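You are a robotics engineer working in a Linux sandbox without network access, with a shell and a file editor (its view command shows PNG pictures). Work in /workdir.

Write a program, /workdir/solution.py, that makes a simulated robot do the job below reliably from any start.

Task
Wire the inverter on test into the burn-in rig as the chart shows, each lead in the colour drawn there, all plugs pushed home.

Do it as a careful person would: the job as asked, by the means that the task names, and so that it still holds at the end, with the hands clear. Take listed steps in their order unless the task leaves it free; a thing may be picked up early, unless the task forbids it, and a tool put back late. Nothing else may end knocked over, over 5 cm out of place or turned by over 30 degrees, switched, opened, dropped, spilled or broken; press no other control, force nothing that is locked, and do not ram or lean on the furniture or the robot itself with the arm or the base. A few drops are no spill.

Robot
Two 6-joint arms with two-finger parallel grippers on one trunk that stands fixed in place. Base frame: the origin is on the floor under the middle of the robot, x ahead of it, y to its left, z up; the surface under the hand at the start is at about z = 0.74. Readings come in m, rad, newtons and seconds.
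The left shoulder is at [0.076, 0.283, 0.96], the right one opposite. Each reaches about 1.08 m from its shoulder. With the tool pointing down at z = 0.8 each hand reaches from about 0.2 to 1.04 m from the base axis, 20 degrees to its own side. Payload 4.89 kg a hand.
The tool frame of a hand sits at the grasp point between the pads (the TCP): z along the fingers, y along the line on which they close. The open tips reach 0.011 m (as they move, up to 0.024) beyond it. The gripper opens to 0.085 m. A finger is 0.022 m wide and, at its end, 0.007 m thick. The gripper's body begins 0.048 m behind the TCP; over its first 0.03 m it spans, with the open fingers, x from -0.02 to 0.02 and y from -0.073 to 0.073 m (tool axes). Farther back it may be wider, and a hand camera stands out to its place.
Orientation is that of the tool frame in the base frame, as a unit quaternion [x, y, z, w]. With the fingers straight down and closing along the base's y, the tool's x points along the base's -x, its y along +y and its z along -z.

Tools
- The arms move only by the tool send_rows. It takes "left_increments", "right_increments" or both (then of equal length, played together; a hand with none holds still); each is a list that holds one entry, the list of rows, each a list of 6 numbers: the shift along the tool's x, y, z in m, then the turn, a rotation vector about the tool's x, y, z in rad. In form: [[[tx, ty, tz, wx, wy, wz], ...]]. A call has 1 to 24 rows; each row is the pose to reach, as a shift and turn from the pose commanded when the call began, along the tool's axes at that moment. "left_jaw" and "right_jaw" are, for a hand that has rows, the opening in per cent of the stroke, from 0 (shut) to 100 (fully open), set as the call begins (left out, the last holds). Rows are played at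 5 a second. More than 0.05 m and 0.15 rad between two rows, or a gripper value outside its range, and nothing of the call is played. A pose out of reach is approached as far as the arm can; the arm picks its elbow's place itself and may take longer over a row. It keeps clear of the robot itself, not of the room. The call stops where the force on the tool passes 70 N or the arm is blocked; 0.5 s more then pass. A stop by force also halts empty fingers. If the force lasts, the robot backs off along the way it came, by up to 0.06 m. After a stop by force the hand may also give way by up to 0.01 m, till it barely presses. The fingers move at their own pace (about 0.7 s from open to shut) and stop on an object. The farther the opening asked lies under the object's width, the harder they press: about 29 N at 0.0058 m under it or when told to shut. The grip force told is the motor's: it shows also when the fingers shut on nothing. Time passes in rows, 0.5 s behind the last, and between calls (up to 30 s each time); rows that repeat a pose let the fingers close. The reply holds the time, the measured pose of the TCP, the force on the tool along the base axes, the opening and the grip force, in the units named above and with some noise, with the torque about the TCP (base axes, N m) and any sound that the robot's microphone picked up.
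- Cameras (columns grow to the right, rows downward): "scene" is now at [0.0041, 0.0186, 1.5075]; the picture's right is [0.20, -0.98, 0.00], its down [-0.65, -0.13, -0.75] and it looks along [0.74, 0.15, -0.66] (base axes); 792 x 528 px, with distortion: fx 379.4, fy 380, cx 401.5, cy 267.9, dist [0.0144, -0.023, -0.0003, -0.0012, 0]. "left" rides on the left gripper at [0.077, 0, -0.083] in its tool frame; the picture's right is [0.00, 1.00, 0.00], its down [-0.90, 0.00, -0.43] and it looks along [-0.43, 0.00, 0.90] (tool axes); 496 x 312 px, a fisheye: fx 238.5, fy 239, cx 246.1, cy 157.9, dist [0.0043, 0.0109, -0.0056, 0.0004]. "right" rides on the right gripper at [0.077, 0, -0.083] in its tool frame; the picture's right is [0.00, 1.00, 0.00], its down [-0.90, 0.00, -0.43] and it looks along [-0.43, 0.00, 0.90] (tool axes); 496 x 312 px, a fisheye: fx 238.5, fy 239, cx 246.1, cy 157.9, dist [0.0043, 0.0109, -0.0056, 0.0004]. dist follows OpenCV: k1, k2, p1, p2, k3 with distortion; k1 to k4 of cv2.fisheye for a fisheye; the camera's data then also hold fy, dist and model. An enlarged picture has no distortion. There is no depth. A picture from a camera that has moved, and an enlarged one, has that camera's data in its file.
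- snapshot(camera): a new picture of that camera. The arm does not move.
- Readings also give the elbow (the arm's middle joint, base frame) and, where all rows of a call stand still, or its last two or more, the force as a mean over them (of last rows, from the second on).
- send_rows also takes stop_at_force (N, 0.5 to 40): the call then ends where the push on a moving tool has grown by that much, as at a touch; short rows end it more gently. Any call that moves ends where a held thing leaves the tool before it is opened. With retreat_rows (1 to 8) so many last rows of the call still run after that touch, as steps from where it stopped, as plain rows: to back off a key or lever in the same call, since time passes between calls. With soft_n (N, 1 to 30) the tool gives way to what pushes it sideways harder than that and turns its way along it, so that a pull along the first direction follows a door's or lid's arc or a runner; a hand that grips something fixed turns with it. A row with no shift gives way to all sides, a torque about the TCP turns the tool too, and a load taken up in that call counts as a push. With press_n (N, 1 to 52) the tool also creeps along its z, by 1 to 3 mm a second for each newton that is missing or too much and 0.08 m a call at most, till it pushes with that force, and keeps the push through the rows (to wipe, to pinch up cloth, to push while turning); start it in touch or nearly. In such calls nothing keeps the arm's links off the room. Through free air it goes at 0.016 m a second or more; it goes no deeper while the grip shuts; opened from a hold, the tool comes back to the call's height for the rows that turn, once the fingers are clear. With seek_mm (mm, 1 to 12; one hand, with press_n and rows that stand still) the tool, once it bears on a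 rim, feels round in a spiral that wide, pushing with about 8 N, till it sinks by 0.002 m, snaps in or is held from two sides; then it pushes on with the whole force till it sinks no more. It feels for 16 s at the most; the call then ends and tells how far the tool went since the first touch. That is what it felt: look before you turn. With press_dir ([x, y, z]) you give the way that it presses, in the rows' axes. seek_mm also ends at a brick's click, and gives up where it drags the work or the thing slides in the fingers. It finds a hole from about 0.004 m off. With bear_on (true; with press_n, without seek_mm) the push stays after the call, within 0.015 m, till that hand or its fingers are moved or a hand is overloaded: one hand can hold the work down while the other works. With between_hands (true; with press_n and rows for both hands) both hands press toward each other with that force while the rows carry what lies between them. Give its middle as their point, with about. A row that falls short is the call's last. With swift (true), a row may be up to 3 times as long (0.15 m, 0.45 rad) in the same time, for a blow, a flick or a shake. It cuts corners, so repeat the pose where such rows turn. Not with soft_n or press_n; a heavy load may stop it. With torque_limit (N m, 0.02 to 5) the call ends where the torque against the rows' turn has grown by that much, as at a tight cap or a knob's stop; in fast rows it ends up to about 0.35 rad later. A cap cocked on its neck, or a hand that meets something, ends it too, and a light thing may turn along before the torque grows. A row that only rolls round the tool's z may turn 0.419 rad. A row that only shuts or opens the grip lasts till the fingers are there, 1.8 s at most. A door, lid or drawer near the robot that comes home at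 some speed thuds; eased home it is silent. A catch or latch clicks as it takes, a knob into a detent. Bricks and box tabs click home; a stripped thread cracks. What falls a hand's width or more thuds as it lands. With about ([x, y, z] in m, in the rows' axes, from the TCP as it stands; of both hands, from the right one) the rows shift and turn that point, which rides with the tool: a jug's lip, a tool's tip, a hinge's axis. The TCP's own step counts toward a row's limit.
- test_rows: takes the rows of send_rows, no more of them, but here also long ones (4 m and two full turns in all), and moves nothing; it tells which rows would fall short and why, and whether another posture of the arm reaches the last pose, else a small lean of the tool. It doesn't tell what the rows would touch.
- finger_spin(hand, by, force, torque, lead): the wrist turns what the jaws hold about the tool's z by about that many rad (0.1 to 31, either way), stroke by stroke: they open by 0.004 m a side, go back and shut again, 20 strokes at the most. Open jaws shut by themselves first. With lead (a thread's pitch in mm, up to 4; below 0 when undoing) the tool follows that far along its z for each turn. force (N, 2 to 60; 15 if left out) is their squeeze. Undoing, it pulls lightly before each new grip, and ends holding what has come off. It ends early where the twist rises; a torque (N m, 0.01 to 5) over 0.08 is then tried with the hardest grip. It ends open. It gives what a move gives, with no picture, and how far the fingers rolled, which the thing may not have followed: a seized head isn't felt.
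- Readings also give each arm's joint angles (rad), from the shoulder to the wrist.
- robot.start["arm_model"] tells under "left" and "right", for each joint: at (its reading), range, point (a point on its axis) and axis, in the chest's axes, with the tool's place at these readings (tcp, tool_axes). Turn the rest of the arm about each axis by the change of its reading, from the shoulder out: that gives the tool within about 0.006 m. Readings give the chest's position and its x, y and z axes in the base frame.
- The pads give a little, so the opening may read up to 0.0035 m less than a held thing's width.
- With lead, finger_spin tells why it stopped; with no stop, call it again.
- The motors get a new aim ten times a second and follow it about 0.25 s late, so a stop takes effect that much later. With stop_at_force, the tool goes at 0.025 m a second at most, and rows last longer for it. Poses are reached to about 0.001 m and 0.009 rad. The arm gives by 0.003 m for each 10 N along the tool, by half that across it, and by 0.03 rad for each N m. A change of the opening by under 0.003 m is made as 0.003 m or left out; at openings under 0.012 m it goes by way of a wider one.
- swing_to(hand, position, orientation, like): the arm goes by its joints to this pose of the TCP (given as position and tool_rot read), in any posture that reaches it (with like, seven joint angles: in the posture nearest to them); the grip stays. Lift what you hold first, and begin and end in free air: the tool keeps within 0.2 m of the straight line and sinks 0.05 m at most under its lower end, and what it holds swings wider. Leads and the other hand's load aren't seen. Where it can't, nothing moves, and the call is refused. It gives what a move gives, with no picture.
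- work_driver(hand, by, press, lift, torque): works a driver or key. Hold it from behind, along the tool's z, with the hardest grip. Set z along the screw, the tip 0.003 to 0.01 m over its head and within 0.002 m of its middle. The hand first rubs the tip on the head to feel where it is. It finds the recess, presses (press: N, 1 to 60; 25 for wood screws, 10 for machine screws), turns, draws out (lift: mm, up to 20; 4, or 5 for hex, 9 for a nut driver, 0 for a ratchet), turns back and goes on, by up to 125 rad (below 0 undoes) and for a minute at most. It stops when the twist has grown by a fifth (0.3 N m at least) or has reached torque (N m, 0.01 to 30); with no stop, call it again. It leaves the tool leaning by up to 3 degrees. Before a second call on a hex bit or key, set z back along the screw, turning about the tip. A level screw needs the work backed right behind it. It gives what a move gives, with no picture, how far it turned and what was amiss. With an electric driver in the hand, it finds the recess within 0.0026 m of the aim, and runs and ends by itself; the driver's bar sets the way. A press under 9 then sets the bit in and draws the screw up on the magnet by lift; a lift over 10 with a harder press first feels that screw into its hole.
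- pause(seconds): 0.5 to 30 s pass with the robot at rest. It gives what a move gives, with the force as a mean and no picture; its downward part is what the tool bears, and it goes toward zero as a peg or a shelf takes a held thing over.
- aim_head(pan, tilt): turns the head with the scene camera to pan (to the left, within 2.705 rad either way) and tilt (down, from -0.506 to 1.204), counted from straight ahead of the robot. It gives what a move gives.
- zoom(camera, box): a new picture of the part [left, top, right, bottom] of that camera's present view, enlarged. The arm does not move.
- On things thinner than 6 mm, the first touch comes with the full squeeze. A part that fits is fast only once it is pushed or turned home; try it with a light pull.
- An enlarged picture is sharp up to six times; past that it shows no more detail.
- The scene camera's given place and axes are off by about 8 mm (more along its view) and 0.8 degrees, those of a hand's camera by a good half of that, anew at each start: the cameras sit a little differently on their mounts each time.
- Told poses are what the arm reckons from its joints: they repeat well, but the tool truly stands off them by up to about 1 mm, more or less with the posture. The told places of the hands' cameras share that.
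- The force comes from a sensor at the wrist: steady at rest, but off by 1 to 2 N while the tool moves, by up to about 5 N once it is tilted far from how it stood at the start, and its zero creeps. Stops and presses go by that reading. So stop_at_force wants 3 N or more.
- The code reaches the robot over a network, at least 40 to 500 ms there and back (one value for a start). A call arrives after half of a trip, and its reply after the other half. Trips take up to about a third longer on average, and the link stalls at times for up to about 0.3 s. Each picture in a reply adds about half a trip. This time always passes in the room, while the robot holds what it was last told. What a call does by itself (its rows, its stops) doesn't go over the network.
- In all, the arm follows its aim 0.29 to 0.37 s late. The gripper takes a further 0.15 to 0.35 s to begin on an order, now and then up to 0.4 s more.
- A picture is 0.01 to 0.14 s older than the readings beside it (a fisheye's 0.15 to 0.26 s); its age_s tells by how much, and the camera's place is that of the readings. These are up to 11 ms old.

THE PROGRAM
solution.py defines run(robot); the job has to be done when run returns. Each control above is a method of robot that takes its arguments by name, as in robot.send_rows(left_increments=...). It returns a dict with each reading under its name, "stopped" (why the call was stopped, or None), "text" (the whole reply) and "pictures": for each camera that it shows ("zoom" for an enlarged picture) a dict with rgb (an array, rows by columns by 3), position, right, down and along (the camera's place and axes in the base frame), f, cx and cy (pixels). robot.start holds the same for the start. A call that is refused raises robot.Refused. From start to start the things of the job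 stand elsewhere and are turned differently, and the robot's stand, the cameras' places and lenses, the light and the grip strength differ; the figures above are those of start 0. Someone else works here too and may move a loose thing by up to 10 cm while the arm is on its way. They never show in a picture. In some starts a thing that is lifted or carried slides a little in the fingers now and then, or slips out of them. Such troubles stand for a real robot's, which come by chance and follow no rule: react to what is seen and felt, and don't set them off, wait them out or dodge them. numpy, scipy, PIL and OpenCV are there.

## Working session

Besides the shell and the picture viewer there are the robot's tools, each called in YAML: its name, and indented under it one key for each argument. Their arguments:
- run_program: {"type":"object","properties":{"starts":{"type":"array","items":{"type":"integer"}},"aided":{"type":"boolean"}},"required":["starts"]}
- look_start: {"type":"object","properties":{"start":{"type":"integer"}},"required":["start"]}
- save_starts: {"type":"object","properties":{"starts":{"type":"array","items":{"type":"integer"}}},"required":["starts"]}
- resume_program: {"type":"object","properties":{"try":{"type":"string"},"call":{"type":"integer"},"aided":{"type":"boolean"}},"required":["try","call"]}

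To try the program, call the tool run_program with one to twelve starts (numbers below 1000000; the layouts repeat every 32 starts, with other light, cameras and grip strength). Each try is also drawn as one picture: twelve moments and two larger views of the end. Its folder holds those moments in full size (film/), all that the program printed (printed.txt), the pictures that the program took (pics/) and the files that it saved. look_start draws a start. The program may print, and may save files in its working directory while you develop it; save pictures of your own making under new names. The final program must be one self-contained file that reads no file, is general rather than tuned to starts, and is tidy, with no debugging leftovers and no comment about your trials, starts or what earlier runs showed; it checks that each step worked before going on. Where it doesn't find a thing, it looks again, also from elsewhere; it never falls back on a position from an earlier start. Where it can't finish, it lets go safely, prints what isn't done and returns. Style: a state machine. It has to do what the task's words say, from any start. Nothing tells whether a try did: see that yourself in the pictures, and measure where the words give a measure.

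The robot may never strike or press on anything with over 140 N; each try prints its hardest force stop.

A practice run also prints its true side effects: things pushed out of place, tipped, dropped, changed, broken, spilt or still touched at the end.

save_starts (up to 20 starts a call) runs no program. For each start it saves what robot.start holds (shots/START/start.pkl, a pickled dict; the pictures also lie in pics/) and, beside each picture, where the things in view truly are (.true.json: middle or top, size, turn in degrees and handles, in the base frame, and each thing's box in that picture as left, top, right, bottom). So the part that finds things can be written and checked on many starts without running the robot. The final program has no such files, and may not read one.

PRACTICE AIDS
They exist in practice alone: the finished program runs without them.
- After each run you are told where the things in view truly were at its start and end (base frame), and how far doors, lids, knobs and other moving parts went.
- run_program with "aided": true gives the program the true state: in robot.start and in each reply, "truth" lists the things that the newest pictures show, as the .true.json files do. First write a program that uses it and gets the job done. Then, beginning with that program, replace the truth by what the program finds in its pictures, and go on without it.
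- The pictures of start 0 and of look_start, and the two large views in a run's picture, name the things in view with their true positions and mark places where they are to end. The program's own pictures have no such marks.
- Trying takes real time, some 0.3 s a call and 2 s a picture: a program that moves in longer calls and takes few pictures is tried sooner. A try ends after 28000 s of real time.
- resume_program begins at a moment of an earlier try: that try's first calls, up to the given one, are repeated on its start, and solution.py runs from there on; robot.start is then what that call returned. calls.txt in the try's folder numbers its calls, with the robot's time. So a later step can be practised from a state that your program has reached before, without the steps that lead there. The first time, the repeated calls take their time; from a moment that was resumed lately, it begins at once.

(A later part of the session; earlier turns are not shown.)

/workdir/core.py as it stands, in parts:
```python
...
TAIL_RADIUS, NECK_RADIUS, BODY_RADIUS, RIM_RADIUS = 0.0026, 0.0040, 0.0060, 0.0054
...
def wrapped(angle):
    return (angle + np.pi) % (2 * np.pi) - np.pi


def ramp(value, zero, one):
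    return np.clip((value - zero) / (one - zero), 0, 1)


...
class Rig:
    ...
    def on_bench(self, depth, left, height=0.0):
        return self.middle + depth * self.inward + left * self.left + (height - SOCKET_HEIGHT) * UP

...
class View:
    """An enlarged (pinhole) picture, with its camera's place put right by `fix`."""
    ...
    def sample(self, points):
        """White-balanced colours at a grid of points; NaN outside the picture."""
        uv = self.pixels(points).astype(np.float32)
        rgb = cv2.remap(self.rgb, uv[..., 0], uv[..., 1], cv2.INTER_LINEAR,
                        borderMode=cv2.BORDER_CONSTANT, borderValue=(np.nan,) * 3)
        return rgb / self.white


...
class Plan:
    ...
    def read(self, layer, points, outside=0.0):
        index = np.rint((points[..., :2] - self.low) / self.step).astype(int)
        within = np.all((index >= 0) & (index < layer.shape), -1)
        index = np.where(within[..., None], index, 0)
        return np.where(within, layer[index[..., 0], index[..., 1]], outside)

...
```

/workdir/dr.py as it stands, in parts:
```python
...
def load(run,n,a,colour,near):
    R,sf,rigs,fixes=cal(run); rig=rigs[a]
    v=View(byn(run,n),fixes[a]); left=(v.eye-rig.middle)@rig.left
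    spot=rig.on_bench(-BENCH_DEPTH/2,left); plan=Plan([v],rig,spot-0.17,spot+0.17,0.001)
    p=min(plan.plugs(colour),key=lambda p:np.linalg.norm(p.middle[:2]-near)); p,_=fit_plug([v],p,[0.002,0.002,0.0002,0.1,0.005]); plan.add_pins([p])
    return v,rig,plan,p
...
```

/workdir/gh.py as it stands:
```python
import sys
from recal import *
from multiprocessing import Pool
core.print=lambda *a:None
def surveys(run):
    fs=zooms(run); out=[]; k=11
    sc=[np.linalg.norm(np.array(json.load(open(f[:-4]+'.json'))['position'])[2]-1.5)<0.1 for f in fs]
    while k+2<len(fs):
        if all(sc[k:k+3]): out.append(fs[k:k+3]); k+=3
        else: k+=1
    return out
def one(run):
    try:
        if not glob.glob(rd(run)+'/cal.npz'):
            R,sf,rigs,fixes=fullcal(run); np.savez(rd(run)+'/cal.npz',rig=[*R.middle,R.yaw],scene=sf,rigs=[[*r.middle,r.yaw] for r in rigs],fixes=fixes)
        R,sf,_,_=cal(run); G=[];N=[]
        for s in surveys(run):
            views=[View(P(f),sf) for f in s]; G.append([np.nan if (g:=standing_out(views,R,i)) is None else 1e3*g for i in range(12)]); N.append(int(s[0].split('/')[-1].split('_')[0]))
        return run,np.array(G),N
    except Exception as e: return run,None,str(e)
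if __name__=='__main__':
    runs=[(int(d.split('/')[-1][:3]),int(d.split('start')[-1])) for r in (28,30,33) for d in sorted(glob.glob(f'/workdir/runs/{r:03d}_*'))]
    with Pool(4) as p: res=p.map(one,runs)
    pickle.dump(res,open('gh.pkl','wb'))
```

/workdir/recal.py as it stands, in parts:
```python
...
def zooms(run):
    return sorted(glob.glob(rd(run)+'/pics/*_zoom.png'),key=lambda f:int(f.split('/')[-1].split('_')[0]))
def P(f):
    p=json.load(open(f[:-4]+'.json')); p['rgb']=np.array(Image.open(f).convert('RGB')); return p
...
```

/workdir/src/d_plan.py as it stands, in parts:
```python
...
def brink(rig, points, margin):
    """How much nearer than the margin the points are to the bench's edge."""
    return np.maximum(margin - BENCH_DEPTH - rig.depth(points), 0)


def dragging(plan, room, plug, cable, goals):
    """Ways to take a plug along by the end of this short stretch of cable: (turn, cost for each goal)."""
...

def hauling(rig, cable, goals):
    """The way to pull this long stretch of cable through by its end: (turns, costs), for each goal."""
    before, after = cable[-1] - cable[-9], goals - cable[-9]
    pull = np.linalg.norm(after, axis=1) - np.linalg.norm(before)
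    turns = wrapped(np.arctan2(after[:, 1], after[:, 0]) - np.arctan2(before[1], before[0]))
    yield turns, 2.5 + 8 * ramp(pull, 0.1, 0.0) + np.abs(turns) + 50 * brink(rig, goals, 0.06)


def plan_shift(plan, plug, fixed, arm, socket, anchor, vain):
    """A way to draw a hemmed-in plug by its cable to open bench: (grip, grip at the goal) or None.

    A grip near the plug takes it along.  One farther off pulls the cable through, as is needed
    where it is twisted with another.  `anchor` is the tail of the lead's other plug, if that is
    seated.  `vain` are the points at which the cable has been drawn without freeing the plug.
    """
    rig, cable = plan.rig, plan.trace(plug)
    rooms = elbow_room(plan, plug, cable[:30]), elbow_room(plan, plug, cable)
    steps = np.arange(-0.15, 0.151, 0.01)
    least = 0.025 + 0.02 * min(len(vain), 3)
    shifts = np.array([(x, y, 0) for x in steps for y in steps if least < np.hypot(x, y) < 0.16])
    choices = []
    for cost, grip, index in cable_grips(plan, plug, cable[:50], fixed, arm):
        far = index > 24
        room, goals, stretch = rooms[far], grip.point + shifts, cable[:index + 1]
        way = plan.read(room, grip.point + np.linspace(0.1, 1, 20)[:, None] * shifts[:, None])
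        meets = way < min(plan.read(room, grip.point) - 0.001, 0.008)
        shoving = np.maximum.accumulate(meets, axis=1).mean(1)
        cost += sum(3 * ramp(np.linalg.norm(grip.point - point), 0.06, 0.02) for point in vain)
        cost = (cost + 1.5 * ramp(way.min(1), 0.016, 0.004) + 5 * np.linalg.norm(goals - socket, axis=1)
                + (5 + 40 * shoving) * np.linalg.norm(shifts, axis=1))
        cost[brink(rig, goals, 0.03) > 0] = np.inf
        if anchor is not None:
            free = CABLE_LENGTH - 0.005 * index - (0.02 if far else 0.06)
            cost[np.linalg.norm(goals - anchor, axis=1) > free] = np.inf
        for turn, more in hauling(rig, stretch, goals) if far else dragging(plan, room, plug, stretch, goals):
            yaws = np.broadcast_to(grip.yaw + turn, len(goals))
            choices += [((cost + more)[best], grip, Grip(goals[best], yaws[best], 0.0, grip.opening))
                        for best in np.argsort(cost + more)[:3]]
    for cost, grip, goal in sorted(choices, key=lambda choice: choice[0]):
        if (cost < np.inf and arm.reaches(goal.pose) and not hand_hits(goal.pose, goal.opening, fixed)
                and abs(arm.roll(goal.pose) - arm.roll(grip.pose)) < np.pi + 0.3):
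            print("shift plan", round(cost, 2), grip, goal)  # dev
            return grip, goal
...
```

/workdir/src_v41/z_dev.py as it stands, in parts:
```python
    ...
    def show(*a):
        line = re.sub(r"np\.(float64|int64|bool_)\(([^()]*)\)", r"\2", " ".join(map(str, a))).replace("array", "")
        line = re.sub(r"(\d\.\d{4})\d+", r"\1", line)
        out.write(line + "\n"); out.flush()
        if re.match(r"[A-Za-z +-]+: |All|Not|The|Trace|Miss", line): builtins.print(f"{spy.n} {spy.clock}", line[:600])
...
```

```bash
cd /workdir && grep -a "^==\|shift plan\|drawn\|cable\|inspect \[\|filled" runs/042_start239/log.txt | head -24 | cut -c1-330; cp runs/041_start239/cal.npz runs/042_start239/ 2>/dev/null; cat > seq2.py <<'E'
"""Bench montage of a resumed try: seq2.py RUN:START y0,y1 firstsurvey lastsurvey"""
from gh import *
run=tuple(map(int,sys.argv[1].split(':'))); R,sf,rigs,fixes=cal(run)
y0,y1=map(float,sys.argv[2].split(',')); ims=[]; fs=zooms(run); S=[]; k=0
sc=[abs(json.load(open(f[:-4]+'.json'))['position'][2]-1.5)<0.1 for f in fs]
while k+2<len(fs):
    if all(sc[k:k+3]): S.append(fs[k:k+3]); k+=3
    else: k+=1
print(len(S))
for s in S[int(sys.argv[3]):int(sys.argv[4])]:
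    views=[View(P(f),sf) for f in s]
    ys=np.arange(y0,y1,-0.001); xs=np.arange(0.05,-0.27,-0.001)
    pts=R.on_bench(xs[:,None,None],ys[None,:,None],BODY_RADIUS)
    rgb=views[0].sample(pts)
    for v in views[1:]: rgb=np.where(np.isnan(rgb),v.sample(pts),rgb)
    im=np.clip(np.nan_to_num(rgb)*200,0,255).astype(np.uint8).copy()
    cv2.putText(im,s[0].split('/')[-1][:3],(3,310),0,0.7,(255,255,0),2); ims.append(im)
show(ims)
E
python seq2.py 42:239 0.14,-0.36 0 6
```

```text
filled {6: 0.1, 7: 0.0, 8: 0.1, 10: 0.5, 11: 0.5}
== 9 right [ 0.7975 -0.1332  0.746 ] 29 [(2.7, 0), (2.7, 2), (2.3, 3), (2.4, 5), (5.1, 1), (4.9, 4), (-3.1, 9)]
inspect [ 0.7971 -0.1323  0.7455] None inf backing 0.03
shift plan 7.31 Grip(point=([ 0.648 , -0.1654,  0.7455]), yaw=-1.4203, tilt=0.0, opening=0.018, entry=None) Grip(point=([ 0.618 , -0.0654,  0.7455]), yaw=-1.8320, tilt=0.0, opening=0.018, entry=None)
cable 0.0035
drawn [-0.0005 -0.0002  0.0027] [ 2.1 -1.   0.2] 0.0035 False
filled {6: 0.2, 7: 0.0, 8: 0.5, 10: 0.3, 11: 0.3}
== 9 right [ 0.7655 -0.1406  0.746 ] 30 [(2.7, 0), (2.7, 2), (2.3, 3), (2.4, 5), (5.1, 1), (4.9, 4), (-1.5, 9)]
inspect [ 0.7593 -0.1392  0.7455] Grip(point=([ 0.7558, -0.1411,  0.7455]), yaw=0.4997, tilt=0.25, opening=0.022, entry=None) 5.04 backing 0.03
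shift plan 7.05 Grip(point=([ 0.6497, -0.0881,  0.7455]), yaw=0.3115, tilt=0.0, opening=0.018, entry=None) Grip(point=([ 0.7297, -0.0281,  0.7455]), yaw=0.2820, tilt=0.0, opening=0.018, entry=None)
cable 0.0032
drawn [-0.0006 -0.0002  0.0026] [ 0.3 -0.9 -0.2] 0.0032 False
filled {6: -0.6, 7: -0.2, 8: 0.8, 10: 0.3, 11: 0.3}
filled {6: -0.4, 7: -0.2, 8: 0.0, 10: 0.3, 11: 0.4}
== 9 right [ 0.764  -0.1435  0.746 ] 33 [(2.7, 0), (2.7, 2), (2.3, 3), (2.4, 5), (5.1, 1), (4.9, 4), (-1.5, 9)]
inspect [ 0.759  -0.1422  0.7455] Grip(point=([ 0.7556, -0.1443,  0.7455]), yaw=0.5481, tilt=0.25, opening=0.022, entry=None) 6.08 backing 0.03
shift plan 9.12 Grip(point=([ 0.6372, -0.1165,  0.7455]), yaw=-1.2314, tilt=0.0, opening=0.018, entry=None) Grip(point=([ 0.6172, -0.0165,  0.7455]), yaw=-1.4792, tilt=0.0, opening=0.018, entry=None)
cable 0.0032
drawn [-0.0005 -0.0008  0.0035] [ 0.8 -0.7 -0.2] 0.0032 False
filled {6: -0.7, 7: -0.2, 8: 0.2, 10: 0.2, 11: 0.3}
== 9 right [ 0.6587 -0.1013  0.746 ] -45 [(2.7, 0), (2.7, 2), (2.3, 3), (2.4, 5), (5.1, 1), (4.9, 4), (-1.5, 9)]
inspect [ 0.6585 -0.102   0.7455] Grip(point=([ 0.6521, -0.0957,  0.7455]), yaw=-0.7829, tilt=0.25, opening=0.022, entry=None) 0.0 backing 0.03
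filled {6: 0.0, 7: 0.2, 8: 0.2, 9: 0.7, 10: 0.4, 11: 0.3}
== 3 left [0.7864 0.1331 0.746 ] -3 [(2.7, 0), (2.8, 2), (2.3, 3), (2.4, 5), (5.1, 1), (4.9, 4)]
13
```

View /workdir/v/a.png

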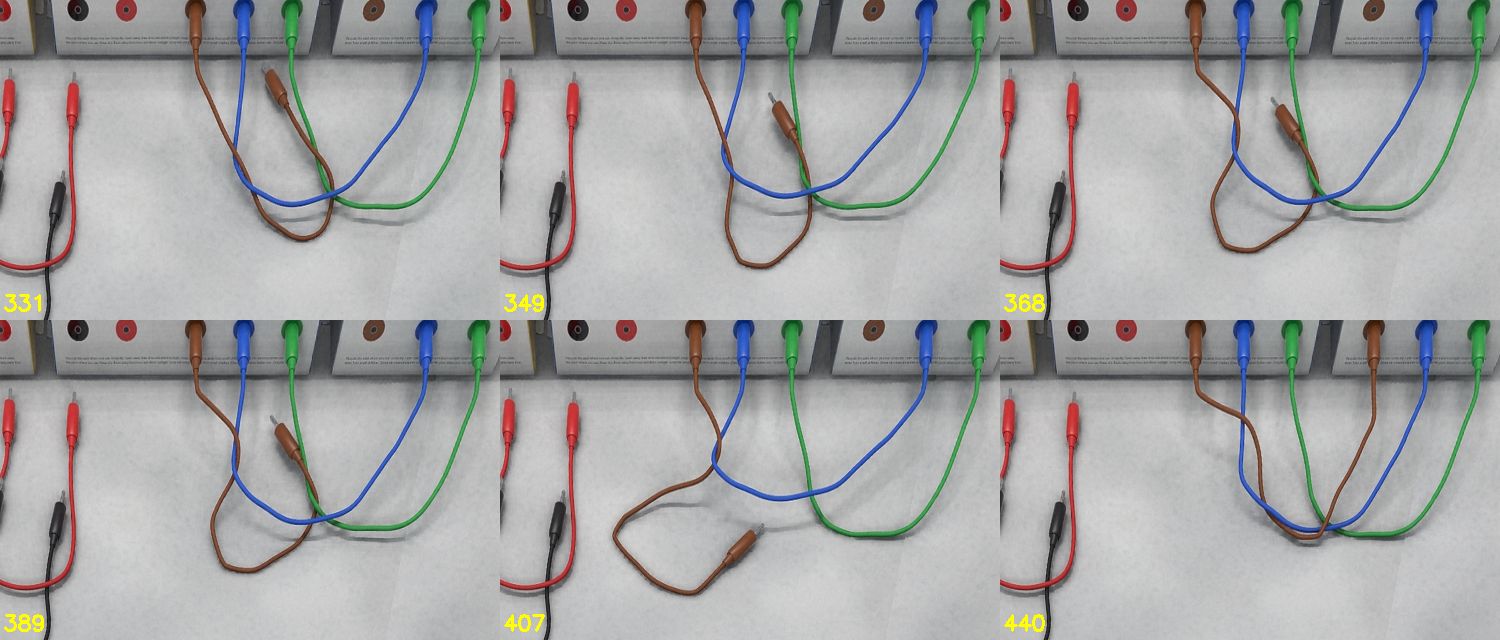

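```bash
cd /workdir && python - <<'E'
p='src/d_plan.py'; s=open(p).read()
old=s[s.index("def hauling("):s.index("def plan_shift(")]
new='''def hauling(plan, room, plug, cable, goals):
    """The way to pull a plug through by the end of this long stretch of cable: (turn, cost), for each goal.

    The cable slides once it is taut from the last place where another lead crosses it.
    """
    crossing = np.max(np.flatnonzero(plan.read(room, cable[:-4]) < 0.009), initial=0)
    before, after = cable[-1] - cable[-3], goals - cable[crossing]
    pull = np.linalg.norm(after, axis=1) - 0.005 * (len(cable) - 1 - crossing)
    turn = wrapped(np.arctan2(after[:, 1], after[:, 0]) - np.arctan2(before[1], before[0]))
    yield turn, 2.5 + 8 * ramp(pull, 0.1, 0.0) + 0.7 * np.abs(turn) + 50 * brink(plan.rig, goals, 0.06)


'''
s=s.replace(old,new)
a="        for turn, more in hauling(rig, stretch, goals) if far else dragging(plan, room, plug, stretch, goals):"
assert a in s
s=s.replace(a,"        for turn, more in (hauling if far else dragging)(plan, room, plug, cable[:index + 1], goals):")
s=s.replace("        room, goals, stretch = rooms[far], grip.point + shifts, cable[:index + 1]","        room, goals = rooms[far], grip.point + shifts")
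open(p,'w').write(s)
E
python build.py; sed -i 's/round(1e3\*d\[.moved.\])/np.round(1e3*d["moved"])/' dr7.py; timeout 500 python dr7.py | tail -24
```

```text
207 156 moved 68.0 near [8.04, 5.4, 10.0] far [7.74, 0.0, 150.0] *
175 319 moved 46.0 near [8.19, -0.0, 120.0] far [6.81, 0.0, 130.0] *
163 305 moved 19.0 near [8.22, 3.9, 50.0] far [7.74, -0.0, 150.0] *
195 451 moved 18.0 near [8.74, 4.4, 50.0] far [8.06, 0.0, 160.0] *
239 517 moved 15.0 near [9.38, 6.2, 40.0] far [13.55, 6.0, 150.0] 
175 437 moved 93.0 near [9.81, 2.7, 90.0] far None 
239 335 moved 10.0 near [9.86, 5.6, 30.0] far [6.94, 0.0, 150.0] *
271 139 moved 5.0 near [10.09, 7.0, 40.0] far [7.49, 0.0, 140.0] *
239 536 moved 4.0 near [10.57, 6.2, 50.0] far [14.45, 7.3, 160.0] 
239 457 moved nan near [11.27, 7.6, 40.0] far [12.59, 5.2, 150.0] 
207 491 moved 28.0 near [11.45, 4.7, 10.0] far [7.72, -0.0, 150.0] *
239 555 moved 1.0 near [11.63, 5.9, 60.0] far [14.22, 5.9, 210.0] 
239 316 moved 32.0 near [11.66, 7.7, 50.0] far [6.88, -0.0, 150.0] *
239 395 moved nan near [11.87, 7.5, 40.0] far [12.6, 5.4, 150.0] 
239 498 moved 9.0 near [11.87, 8.3, 40.0] far [12.68, 5.4, 150.0] 
239 242 moved 5.0 near [12.12, 7.0, 60.0] far [7.55, -0.0, 160.0] *
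239 223 moved 13.0 near [12.25, 5.8, 70.0] far [7.57, -0.0, 160.0] *
239 711 moved 7.0 near [12.3, 5.7, 50.0] far [7.42, 0.0, 210.0] *
175 123 moved 2.0 near [12.38, 8.3, 40.0] far [12.4, 3.7, 190.0] 
175 268 moved 5.0 near [12.49, 6.1, 90.0] far [7.57, -0.0, 160.0] *
239 354 moved nan near [13.01, 6.5, 70.0] far [12.09, 5.0, 140.0] *
239 572 moved 9.0 near [13.1, 6.6, 60.0] far [14.03, 6.0, 200.0] 
152 467 moved 3.0 near [13.39, 7.2, 50.0] far [6.96, 0.0, 150.0] *
96 0.8645833333333334
```

View /workdir/v/a.png

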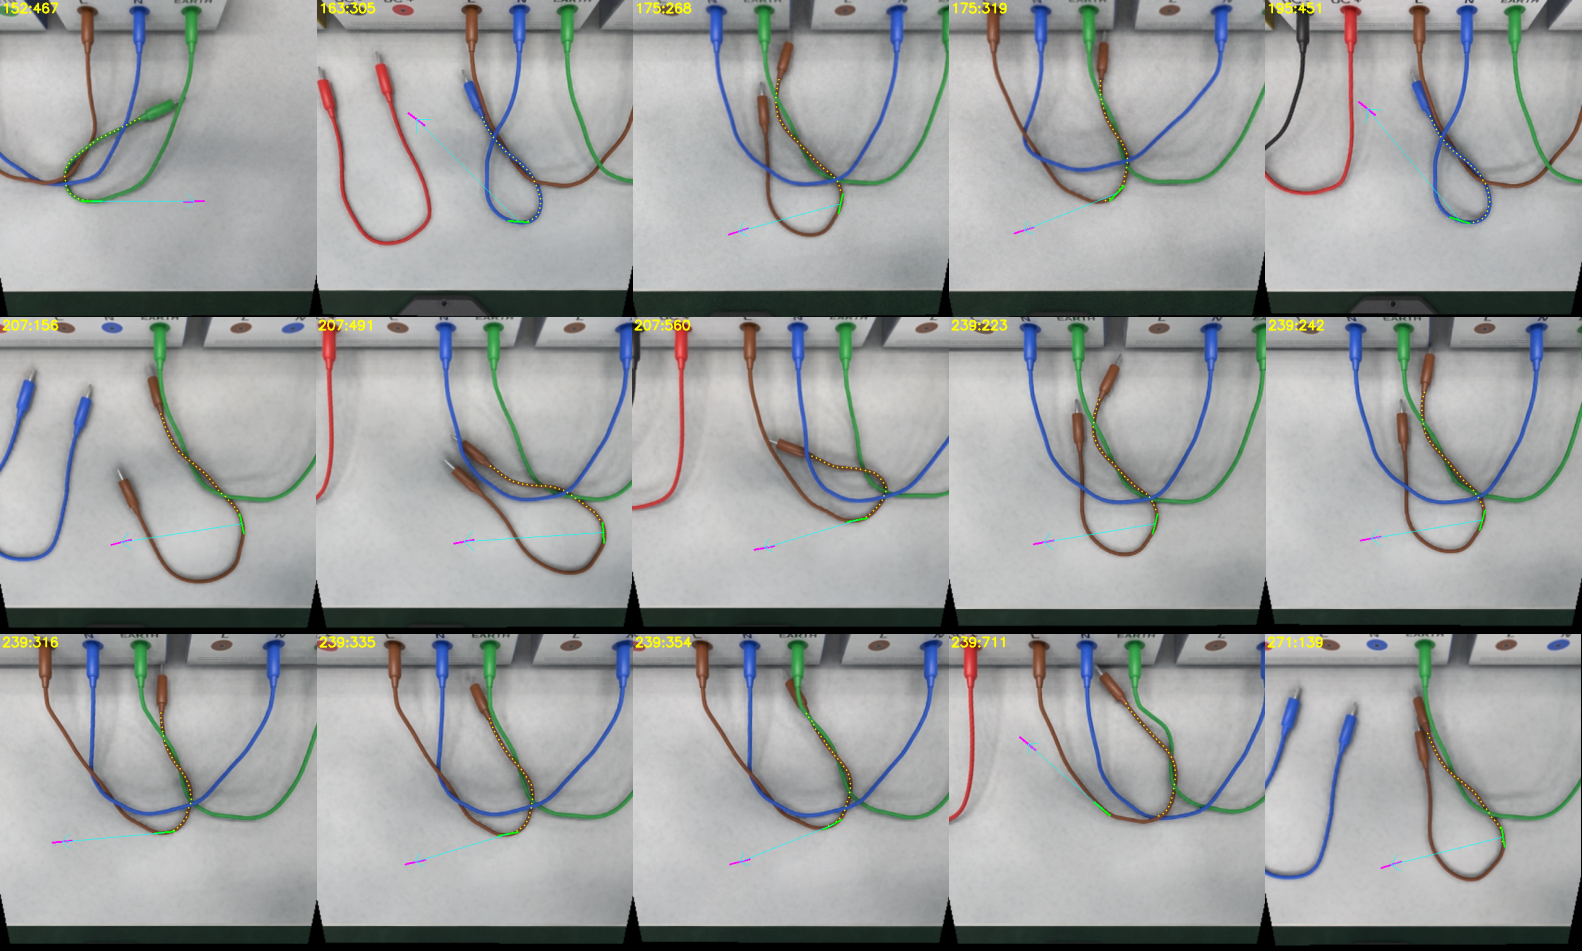

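```bash
cd /workdir && diff src_v41/d_plan.py src/d_plan.py; diff src_v41/e_job.py src/e_job.py; wc -l src/*.py; cat resume.txt first.txt stop.txt
```

```text
105c105
<     """Grips on the cable behind a plug: (cost, grip, length of cable up to the grip)."""
---
>     """Grips on the cable behind a plug: (cost, grip, index of its point on the cable)."""
107,108c107
<         point, length = cable[index], 0.005 * index
<         way = (cable[index - 2] - cable[index + 2]) * [1, 1, 0]
---
>         point, way = cable[index], (cable[index - 2] - cable[index + 2]) * [1, 1, 0]
116c115,152
<                 yield clutter / 10 + 15 * length + 0.2 * abs(grip.yaw), grip, length
---
>                 yield clutter / 8 + 0.075 * index + 0.2 * abs(grip.yaw), grip, index
> 
> 
> def elbow_room(plan, plug, cable):
>     """For each cell of the map, how far off everything is but this plug and this stretch of cable."""
>     own = plan.near(plug.at(np.linspace(TAIL, TIP, 30)), 0.009) | plan.near(cable, 0.006)
>     return ndimage.distance_transform_edt(~ndimage.binary_opening((plan.taken > 0.6) & ~own)) * plan.step
> 
> 
> def brink(rig, points, margin):
>     """How much nearer than the margin the points are to the bench's edge."""
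>     return np.maximum(margin - BENCH_DEPTH - rig.depth(points), 0)
> 
> 
> def dragging(plan, room, plug, cable, goals):
>     """Ways to take a plug along by the end of this short stretch of cable: (turn, cost for each goal)."""
>     rig, length = plan.rig, 0.005 * (len(cable) - 1)
>     for yaw in (plug.yaw, *(rig.yaw + np.linspace(-1, 1, 5))):
>         turn = wrapped(yaw - plug.yaw)
>         laid, behind = (goals[:, None] + (points - cable[-1]) @ turned(turn * UP).T
>                         for points in (plug.at(np.linspace(TAIL, TIP - 0.01, 8)), cable[:-1]))
>         yield turn, (8 * ramp(plan.read(room, laid).min(1), 0.035, 0.012)
>                      + ramp(plan.read(room, behind).min(1), 0.008, 0.002)
>                      + 8 * ramp(rig.depth(laid).max(1), -0.08, -0.04) + abs(turn) * (0.3 + 10 * length)
>                      + 2 * max(abs(wrapped(yaw - rig.yaw)) - 0.6, 0)
>                      + 100 * brink(rig, laid, 0.05).max(1) + 25 * brink(rig, goals, 0.06 + length))
> 
> 
> def hauling(plan, room, plug, cable, goals):
>     """The way to pull a plug through by the end of this long stretch of cable: (turn, cost), for each goal.
> 
>     The cable slides once it is taut from the last place where another lead crosses it.
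>     """
>     crossing = np.max(np.flatnonzero(plan.read(room, cable[:-4]) < 0.009), initial=0)
>     before, after = cable[-1] - cable[-3], goals - cable[crossing]
>     pull = np.linalg.norm(after, axis=1) - 0.005 * (len(cable) - 1 - crossing)
>     turn = wrapped(np.arctan2(after[:, 1], after[:, 0]) - np.arctan2(before[1], before[0]))
>     yield turn, 2.5 + 8 * ramp(pull, 0.1, 0.0) + 0.7 * np.abs(turn) + 50 * brink(plan.rig, goals, 0.06)
122,123c158,160
<     `anchor` is the tail of the lead's other plug, if that is seated.  `vain` are the points
<     at which the cable has been drawn without moving the plug.
---
>     A grip near the plug takes it along.  One farther off pulls the cable through, as is needed
>     where it is twisted with another.  `anchor` is the tail of the lead's other plug, if that is
>     seated.  `vain` are the points at which the cable has been drawn without freeing the plug.
125,128c162,163
<     rig, cable = plan.rig, plan.trace(plug)[:30]
<     body = plug.at(np.linspace(TAIL, TIP - 0.01, 8))
<     own = plan.near(plug.at(np.linspace(TAIL, TIP, 30)), 0.009) | plan.near(cable, 0.006)
<     room = ndimage.distance_transform_edt(~ndimage.binary_opening((plan.taken > 0.6) & ~own)) * plan.step
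---
>     rig, cable = plan.rig, plan.trace(plug)
>     rooms = elbow_room(plan, plug, cable[:30]), elbow_room(plan, plug, cable)
132,138d166
< 
<     def crowding(points, wide, narrow):
<         return ramp(plan.read(room, points).min(1), wide, narrow)
< 
<     def brink(points, margin):
<         return np.maximum(margin - BENCH_DEPTH - rig.depth(points), 0)
< 
140,144c168,172
<     for cost, grip, length in cable_grips(plan, plug, cable, fixed, arm):
<         cost += sum(3 * ramp(np.linalg.norm(grip.point - point), 0.06, 0.02) for point in vain)
<         goals = grip.point + shifts
<         way = grip.point + np.linspace(0.1, 1, 20)[:, None] * shifts[:, None]
<         meets = plan.read(room, way) < min(plan.read(room, grip.point) - 0.001, 0.008)
---
>     for cost, grip, index in cable_grips(plan, plug, cable[:50], fixed, arm):
>         far = index > 24
>         room, goals = rooms[far], grip.point + shifts
>         way = plan.read(room, grip.point + np.linspace(0.1, 1, 20)[:, None] * shifts[:, None])
>         meets = way < min(plan.read(room, grip.point) - 0.001, 0.008)
146,148c174,177
<         cost = (cost + 1.5 * crowding(way, 0.016, 0.004) + (5 + 40 * shoving) * np.linalg.norm(shifts, axis=1)
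<                 + 5 * np.linalg.norm(goals - socket, axis=1) + 25 * brink(goals, 0.06 + length))
<         cost[brink(goals, 0.03) > 0] = np.inf
---
>         cost += sum(3 * ramp(np.linalg.norm(grip.point - point), 0.06, 0.02) for point in vain)
>         cost = (cost + 1.5 * ramp(way.min(1), 0.016, 0.004) + 5 * np.linalg.norm(goals - socket, axis=1)
>                 + (5 + 40 * shoving) * np.linalg.norm(shifts, axis=1))
>         cost[brink(rig, goals, 0.03) > 0] = np.inf
150,159c179,184
<             cost[np.linalg.norm(goals - anchor, axis=1) > CABLE_LENGTH - length - 0.06] = np.inf
<         for yaw in (plug.yaw, *(rig.yaw + np.linspace(-1, 1, 5))):
<             turn = wrapped(yaw - plug.yaw)
<             laid = goals[:, None] + (body - grip.point) @ turned(turn * UP).T
<             behind = goals[:, None] + (cable[:round(length / 0.005)] - grip.point) @ turned(turn * UP).T
<             total = (cost + 8 * crowding(laid, 0.035, 0.012) + crowding(behind, 0.008, 0.002)
<                      + 8 * ramp(rig.depth(laid).max(1), -0.08, -0.04) + abs(turn) * (0.3 + 10 * length)
<                      + 2 * max(abs(wrapped(yaw - rig.yaw)) - 0.6, 0) + 100 * brink(laid, 0.05).max(1))
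<             for best in np.argsort(total)[:3]:
<                 choices.append((total[best], grip, Grip(goals[best], grip.yaw + turn, 0.0, grip.opening)))
---
>             free = CABLE_LENGTH - 0.005 * index - (0.02 if far else 0.06)
>             cost[np.linalg.norm(goals - anchor, axis=1) > free] = np.inf
>         for turn, more in (hauling if far else dragging)(plan, room, plug, cable[:index + 1], goals):
>             yaws = np.broadcast_to(grip.yaw + turn, len(goals))
>             choices += [((cost + more)[best], grip, Grip(goals[best], yaws[best], 0.0, grip.opening))
>                         for best in np.argsort(cost + more)[:3]]
191,192c191,192
<         """The points at which a cable was drawn while the chosen plug lay where it still does."""
<         return [point for middle, point in self.draws if np.linalg.norm(middle - self.plug.middle) < 0.012]
---
>         """The points at which a cable was drawn while the chosen plug lay about where it still does."""
>         return [point for middle, point in self.draws if np.linalg.norm(middle - self.plug.middle) < 0.02]
  167 src/a_head.py
  485 src/b_vision.py
  172 src/c_robot.py
  321 src/d_plan.py
  493 src/e_job.py
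   50 src/z_dev.py
 1688 total
/workdir/runs/041_start239survey
5000
```

```bash
cd /workdir && cat src/d_plan.py
```

```text
# ---------------------------------------------------------------- grips

@dataclass
class Grip:
    """Fingers on either side of a point, their tips as low as a plug with its axis there.

    With an `entry` they come down shut at that place, and part the cables as they open.
    """
    point: np.ndarray
    yaw: float
    tilt: float
    opening: float
    entry: "Grip" = None

    @property
    def pose(self):
        axes = pointing(self.yaw, self.tilt)
        rise = FINGER_REACH * np.cos(self.tilt) + FINGER_HALF_WIDTH * abs(np.sin(self.tilt)) - BODY_RADIUS
        return Pose(self.point + axes[:, 2] * rise / axes[2, 2], axes)

    def clutter(self, plan, colour, radius, aside=0.0):
        """Square millimetres of leads under the fingers and, counted twice, between them.

        Left out are the thing to be gripped, which has this colour and radius and lies
        `aside` off the middle, and its shadow, which may look black.
        """
        outer = self.opening / 2 + FINGER_THICKNESS + 0.001
        along = np.linspace(-1, 1, 25) * (FINGER_HALF_WIDTH + 0.001)
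        across = np.arange(-outer, outer + 0.0005, 0.001)
        points = plan.flattened(self.point + along[:, None, None] * heading(self.yaw)
                                + across[:, None] * heading(self.yaw + np.pi / 2))
        off = np.abs(across - aside) - radius
        shares = {name: plan.read(layer, points) for name, layer in plan.shares.items()}
        shares["black"] = shares["black"] * (off < -0.0008)
        foreign = sum(shares.values()) - shares[colour]
        return np.sum(np.where(off < 0.0018, 2 * (foreign > 0.6), plan.read(plan.taken, points, 1.0) > 0.6))


def fixed_things(rig, filled):
    """Points on the rig and on the plugs that sit in it."""
    lefts = np.arange(-RIG_HALF_WIDTH, RIG_HALF_WIDTH, 0.01)
    section = [(0, height) for height in np.arange(0, RIG_HEIGHT, 0.01)]
    section += [(depth, RIG_HEIGHT) for depth in np.arange(0, 0.1, 0.02)]
    points = [rig.on_bench(depth, lefts[:, None], height) for depth, height in section]
    points += [around(rig.seated(i).at(np.arange(TAIL, FACE, 0.005)), BODY_RADIUS) for i in filled]
    return np.vstack(points)


def hand_hits(pose, opening, points, margin=0.004):
    """Whether the hand or its camera, at this pose or on the way up from it, meets the points."""
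    levels = [-0.2, -0.078, -0.048, -0.02, 0.0, FINGER_REACH]
    half_x = [0.045, 0.038, 0.02, 0.015, FINGER_HALF_WIDTH, FINGER_HALF_WIDTH]
    half_y = [0.045, 0.073, 0.066, *(opening / 2 + np.array([0.03, 0.015, FINGER_THICKNESS]))]
    points = points[np.linalg.norm((points - pose.position)[:, :2], axis=1) < 0.17]
    x, y, z = pose.local(np.vstack([points - rise * UP for rise in (0, 0.02, 0.04, 0.07)])).T
    fingers = ((z < FINGER_REACH + margin) & (np.abs(x) < np.interp(z, levels, half_x) + margin)
               & (np.abs(y) < np.interp(z, levels, half_y) + margin))
    camera = (z < -0.055) & (z > -0.15) & (x > 0) & (x < 0.11) & (np.abs(y) < 0.035)
    return bool(np.any(fingers | camera))


def overlain(plan, plug):
    """For how many millimetres cables lie over a plug's front and pin, where it would lift them."""
    along = np.arange(WAIST + FINGER_HALF_WIDTH, TIP - 0.001, 0.001)
    shares = {name: plan.read(layer, plan.flattened(plug.at(along))) for name, layer in plan.shares.items()}
    shares[plug.colour] = shares[plug.colour] * (along > FACE + 0.003)
    return np.sum(sum(shares.values()) > 0.6)


def overhung(plan, plug):
    """Whether a cable shows beside a plug's front or pin, and so may cross above them."""
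    beside = np.outer([-0.009, 0.009], heading(plug.yaw + np.pi / 2))
    points = plug.at(np.arange(WAIST, TIP + 0.01, 0.001))[:, None] + beside
    return np.sum(plan.read(plan.taken, plan.flattened(points)) > 0.6) > 2


def plug_grip(plan, plug, fixed):
    """The best grip on a plug's body for putting it in, and its cost, which is under 1 if clear."""
    best, least = None, np.inf
    for along, opening, aside in itertools.product(WAIST + np.array([0, 0.0025, -0.0025, 0.005]),
                                                   (0.022, 0.018), (0, -0.0015, 0.0015)):
        grip = Grip(plug.at(along) - aside * heading(plug.yaw + np.pi / 2), plug.yaw, WORK_TILT, opening)
        cost = (grip.clutter(plan, plug.colour, BODY_RADIUS, aside) / 25
                + 40 * abs(along - WAIST) + 25 * (0.022 - opening + abs(aside)))
        if cost < least and not hand_hits(grip.pose, opening, fixed):
            best, least = grip, cost
    return best, least + 0.35 * overlain(plan, plug)


def cable_grip(plan, colour, point, yaw):
    """The grip on a cable at this point, parting the others if that helps, and its clutter."""
    best, radius = Grip(point, yaw, 0.0, 0.018), CABLE_RADIUS + 0.001
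    least = direct = best.clutter(plan, colour, radius)
    for aside in (0, -0.004, 0.004, -0.007, 0.007):
        entry = Grip(point - aside * heading(yaw + np.pi / 2), yaw, 0.0, 0.0)
        clutter = entry.clutter(plan, colour, radius, aside) + 0.3 * direct + 10 + 1000 * abs(aside)
        if clutter < least:
            best.entry, least = entry, clutter
    return best, least


def cable_grips(plan, plug, cable, fixed, arm):
    """Grips on the cable behind a plug: (cost, grip, index of its point on the cable)."""
    for index in range(2, len(cable) - 4, 2):
        point, way = cable[index], (cable[index - 2] - cable[index + 2]) * [1, 1, 0]
        if (plan.read(plan.shares[plug.colour], cable[index - 2:index + 3]).mean() < 0.4
                or not plan.read(plan.bench, point - 0.015 * plan.rig.inward)):
            continue
        for sense in (1, -1):
            grip, clutter = cable_grip(plan, plug.colour, point, np.arctan2(*(sense * way)[1::-1]))
            if arm.reaches(grip.pose) and not any(hand_hits(stage.pose, stage.opening, fixed)
                                                  for stage in (grip.entry, grip) if stage):
                yield clutter / 8 + 0.075 * index + 0.2 * abs(grip.yaw), grip, index


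def elbow_room(plan, plug, cable):
    """For each cell of the map, how far off everything is but this plug and this stretch of cable."""
    own = plan.near(plug.at(np.linspace(TAIL, TIP, 30)), 0.009) | plan.near(cable, 0.006)
    return ndimage.distance_transform_edt(~ndimage.binary_opening((plan.taken > 0.6) & ~own)) * plan.step


def brink(rig, points, margin):
    """How much nearer than the margin the points are to the bench's edge."""
    return np.maximum(margin - BENCH_DEPTH - rig.depth(points), 0)


def dragging(plan, room, plug, cable, goals):
    """Ways to take a plug along by the end of this short stretch of cable: (turn, cost for each goal)."""
    rig, length = plan.rig, 0.005 * (len(cable) - 1)
    for yaw in (plug.yaw, *(rig.yaw + np.linspace(-1, 1, 5))):
        turn = wrapped(yaw - plug.yaw)
        laid, behind = (goals[:, None] + (points - cable[-1]) @ turned(turn * UP).T
                        for points in (plug.at(np.linspace(TAIL, TIP - 0.01, 8)), cable[:-1]))
        yield turn, (8 * ramp(plan.read(room, laid).min(1), 0.035, 0.012)
                     + ramp(plan.read(room, behind).min(1), 0.008, 0.002)
                     + 8 * ramp(rig.depth(laid).max(1), -0.08, -0.04) + abs(turn) * (0.3 + 10 * length)
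                     + 2 * max(abs(wrapped(yaw - rig.yaw)) - 0.6, 0)
                     + 100 * brink(rig, laid, 0.05).max(1) + 25 * brink(rig, goals, 0.06 + length))


def hauling(plan, room, plug, cable, goals):
    """The way to pull a plug through by the end of this long stretch of cable: (turn, cost), for each goal.

    The cable slides once it is taut from the last place where another lead crosses it.
    """
    crossing = np.max(np.flatnonzero(plan.read(room, cable[:-4]) < 0.009), initial=0)
    before, after = cable[-1] - cable[-3], goals - cable[crossing]
    pull = np.linalg.norm(after, axis=1) - 0.005 * (len(cable) - 1 - crossing)
    turn = wrapped(np.arctan2(after[:, 1], after[:, 0]) - np.arctan2(before[1], before[0]))
    yield turn, 2.5 + 8 * ramp(pull, 0.1, 0.0) + 0.7 * np.abs(turn) + 50 * brink(plan.rig, goals, 0.06)


def plan_shift(plan, plug, fixed, arm, socket, anchor, vain):
    """A way to draw a hemmed-in plug by its cable to open bench: (grip, grip at the goal) or None.

    A grip near the plug takes it along.  One farther off pulls the cable through, as is needed
    where it is twisted with another.  `anchor` is the tail of the lead's other plug, if that is
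    seated.  `vain` are the points at which the cable has been drawn without freeing the plug.
    """
    rig, cable = plan.rig, plan.trace(plug)
    rooms = elbow_room(plan, plug, cable[:30]), elbow_room(plan, plug, cable)
    steps = np.arange(-0.15, 0.151, 0.01)
    least = 0.025 + 0.02 * min(len(vain), 3)
    shifts = np.array([(x, y, 0) for x in steps for y in steps if least < np.hypot(x, y) < 0.16])
    choices = []
    for cost, grip, index in cable_grips(plan, plug, cable[:50], fixed, arm):
        far = index > 24
        room, goals = rooms[far], grip.point + shifts
        way = plan.read(room, grip.point + np.linspace(0.1, 1, 20)[:, None] * shifts[:, None])
        meets = way < min(plan.read(room, grip.point) - 0.001, 0.008)
        shoving = np.maximum.accumulate(meets, axis=1).mean(1)
        cost += sum(3 * ramp(np.linalg.norm(grip.point - point), 0.06, 0.02) for point in vain)
        cost = (cost + 1.5 * ramp(way.min(1), 0.016, 0.004) + 5 * np.linalg.norm(goals - socket, axis=1)
                + (5 + 40 * shoving) * np.linalg.norm(shifts, axis=1))
        cost[brink(rig, goals, 0.03) > 0] = np.inf
        if anchor is not None:
            free = CABLE_LENGTH - 0.005 * index - (0.02 if far else 0.06)
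            cost[np.linalg.norm(goals - anchor, axis=1) > free] = np.inf
        for turn, more in (hauling if far else dragging)(plan, room, plug, cable[:index + 1], goals):
            yaws = np.broadcast_to(grip.yaw + turn, len(goals))
            choices += [((cost + more)[best], grip, Grip(goals[best], yaws[best], 0.0, grip.opening))
                        for best in np.argsort(cost + more)[:3]]
    for cost, grip, goal in sorted(choices, key=lambda choice: choice[0]):
        if (cost < np.inf and arm.reaches(goal.pose) and not hand_hits(goal.pose, goal.opening, fixed)
                and abs(arm.roll(goal.pose) - arm.roll(grip.pose)) < np.pi + 0.3):
            print("shift plan", round(cost, 2), grip, goal)  # dev
            return grip, goal
    return None


def centred(held):
    """A plug in the tool's frame, as the closing fingers centre it."""
    return Plug(held.colour, held.middle * [1, 0, 1], unit(held.axis * [1, 0, 1]))


# ---------------------------------------------------------------- what to do next

def views_of(views, plug):
    """The first of the views that shows the whole plug."""
    ends = around(plug.at(np.array([TAIL, FACE])), 0.012)[None]
    return [view for view in views if np.isfinite(view.sample(ends)).all()][:1] or views[:1]


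def loose_plugs(plan, views, colour):
    """The plugs of this colour on the map, the clearest first."""
    fits = [fit_plug(views_of(views, plug), plug, [0.003, 0.003, 0.0003, 0.1, 0.01])
            for plug in plan.plugs(colour)]
    if len(fits) and min(a for _, a in fits) < 0.7: print("   loose", colour, [(p.middle[:2].round(3), round(np.degrees(p.yaw)), round(a, 2)) for p, a in fits])  # dev
    return [plug for plug, agreement in sorted(fits, key=lambda fit: -fit[1]) if agreement > 0.3]


def find_again(view, plan, plug, eye):
    """The plug that was seen from `eye`, as a hand's view and its map show it; None if it is gone.

    A plug that rests on cables lies nearer to that eye than it seemed.  One with a cable
    lying along it is missing from the map, but still shows its outline.
    """
    sight = plug.middle + np.outer(np.arange(0, 0.06, 0.001), (eye - plug.middle) / (eye - plug.middle)[2])
    guesses = []
    for seen in plan.plugs(plug.colour):
        off = np.linalg.norm(plan.flattened(sight) - seen.middle, axis=1)
        if off.min() < 0.005 and off.argmin() > 10:
            guesses.append((off[0], Plug(plug.colour, sight[off.argmin()], seen.axis)))
        elif off[0] < 0.015:
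            guesses.append((off[0], seen))
    _, guess = min(guesses, key=lambda item: item[0], default=(0, plug))
    found, agreement = fit_plug([view], guess, [0.002, 0.002, 0.0002, 0.1, 0.005])
    return found if guesses or agreement > 0.45 else None


def standing_out(views, rig, socket):
    """How far the plug in a socket is short of home; None if the socket is empty."""
    home = rig.seated(socket)
    view = views_of(views, home)[0]
    along = np.arange(-0.007, -0.04, -0.0005)

    def strips(plug, *asides):
        across = unit(np.cross(plug.axis, plug.middle - view.eye))
        return view.sample(plug.at(along) + np.outer(asides, across)[:, None])

    limit = 0.75 * np.percentile(paleness(strips(home, -0.02, -0.014, 0.014, 0.02)), 60, axis=0)
    covered = paleness(strips(home, -0.003, 0, 0.003)) < ndimage.grey_closing(limit, 21)
    if covered[:, along > SHOULDER].mean() < 0.7:
        return None
    fits = []
    for skew in (0, -0.05, 0.05, -0.1, 0.1):
        axis = heading(rig.yaw + skew)
        plug = Plug(home.colour, rig.sockets[socket] - FACE * axis, axis)
        rgb = strips(plug, -0.0047, 0.0047)
        shares = colour_shares(rgb)
        foreign = sum(shares[colour] for colour in COLOURS if colour not in ("black", plug.colour))
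        wide = np.all((paleness(rgb) < limit) & (foreign < 0.7), axis=0)
        plug.middle = plug.at(min(along[np.cumsum(wide - 0.5).argmax()] + 0.0205, 0))
        found, agreement = fit_plug([view], plug, [0.002, 0.0005, 0.0002, 0.02, 0.005], 0.002)
        fits.append((agreement - 0.05 * (skew != 0), (home.middle - found.middle) @ home.axis))
    return max(fits)[1]


def leads(plan, loose, filled):
    """Sorts the loose plugs by the lines of the chart: {line: plugs from left to right}."""
    found = {}
    for colour in COLOURS:
        lines = [line for line in CHART if COLOUR[line[0]] == colour and not filled.issuperset(line)]
        lines.sort(key=filled.isdisjoint)
        plugs = sorted((plug for plug in loose if plug.colour == colour), key=lambda plug: -plug.middle[1])
        if len(lines) == 1:
            found[lines[0]] = plugs
        elif lines:
            ends = [plan.rig.seated(i) for line in lines for i in line if i in filled] + plugs
            links = np.array([plan.links(end, ends) for end in ends]).reshape(len(ends), len(ends))
            print("links", links[np.triu_indices(len(ends), 1)].round(), links.T[np.triu_indices(len(ends), 1)].round())  # dev
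            links = np.pad(links + links.T, (0, 4 - len(ends)), constant_values=-30)
            pairing = max((((0, 1), (2, 3)), ((0, 2), (1, 3)), ((0, 3), (1, 2))),
                          key=lambda pairs: sum(links[pair] for pair in pairs))
            for line, pair in zip(lines, pairing):
                found[line] = [plug for plug in plugs if ends.index(plug) in pair]
    return found


def hindrance(rig, line, plugs):
    """How much a finished line of the chart, its loop and its seated ends, will hinder these plugs."""
    first, second = (rig.seated(i).at(TAIL) for i in line)
    half = np.linalg.norm(second - first) / 2
    sag = np.sqrt(2 * (CABLE_LENGTH / np.pi) ** 2 - half ** 2) - 0.005
    angles = np.linspace(0, np.pi, 40)[:, None]
    loop = (first + second) / 2 + (first - second) / 2 * np.cos(angles) - sag * np.sin(angles) * rig.inward
    total = 0.0
    for plug in plugs:
        gaps = np.linalg.norm((loop - plug.at(WAIST))[:, :2], axis=1)
        offset = plug.middle - (first + second) / 2
        within = np.hypot(offset @ rig.left / half, min(offset @ rig.inward, 0) / sag) < 1
        total += max(ramp(gaps.min(), 0.045, 0.015), 0.4 * within)
        total += 1.5 * ramp(min(gaps[0], gaps[-1]), 0.06, 0.03)
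    return total


def moves(plan, loose, filled):
    """The plugs that could go in next: [(cost, plug, socket)].

    A lead that is begun comes first, then the one that leaves the others most room.  A plug
    under loose leads can wait for them to go; one that the rig hems in only gets worse off.
    """
    rig, fixed, options = plan.rig, fixed_things(plan.rig, filled), []
    lines = leads(plan, loose, filled)
    harm = {(a, b): hindrance(rig, a, lines[b]) for a, b in itertools.permutations(lines, 2)}
    for line, plugs in lines.items():
        ahead = min(sum(harm[pair] for pair in itertools.combinations((line, *order), 2))
                    for order in itertools.permutations(set(lines) - {line}))
        sockets = [i for i in line if i not in filled]
        pairs = zip(plugs, sockets) if len(plugs) == len(sockets) else itertools.product(plugs, sockets)
        grips = {plug: plug_grip(plan, plug, fixed) for plug in plugs}
        blocked = {plug: min(cost / 2, 1) if grip else -0.6 for plug, (grip, cost) in grips.items()}
        for plug, socket in pairs:
            way = rig.sockets[socket] - plug.middle
            crosses = blocked[plug] >= 0 and any(
                0 < (mate.middle - plug.middle)[1] * np.sign(way[1]) < abs(way[1]) + 0.01 for mate in plugs)
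            options.append((ahead + 0.5 * (blocked[plug] + sum(blocked.values())) + 0.4 * crosses
                            + np.linalg.norm(way) - 4 * (len(sockets) == 1), plug, socket))
    return options
```

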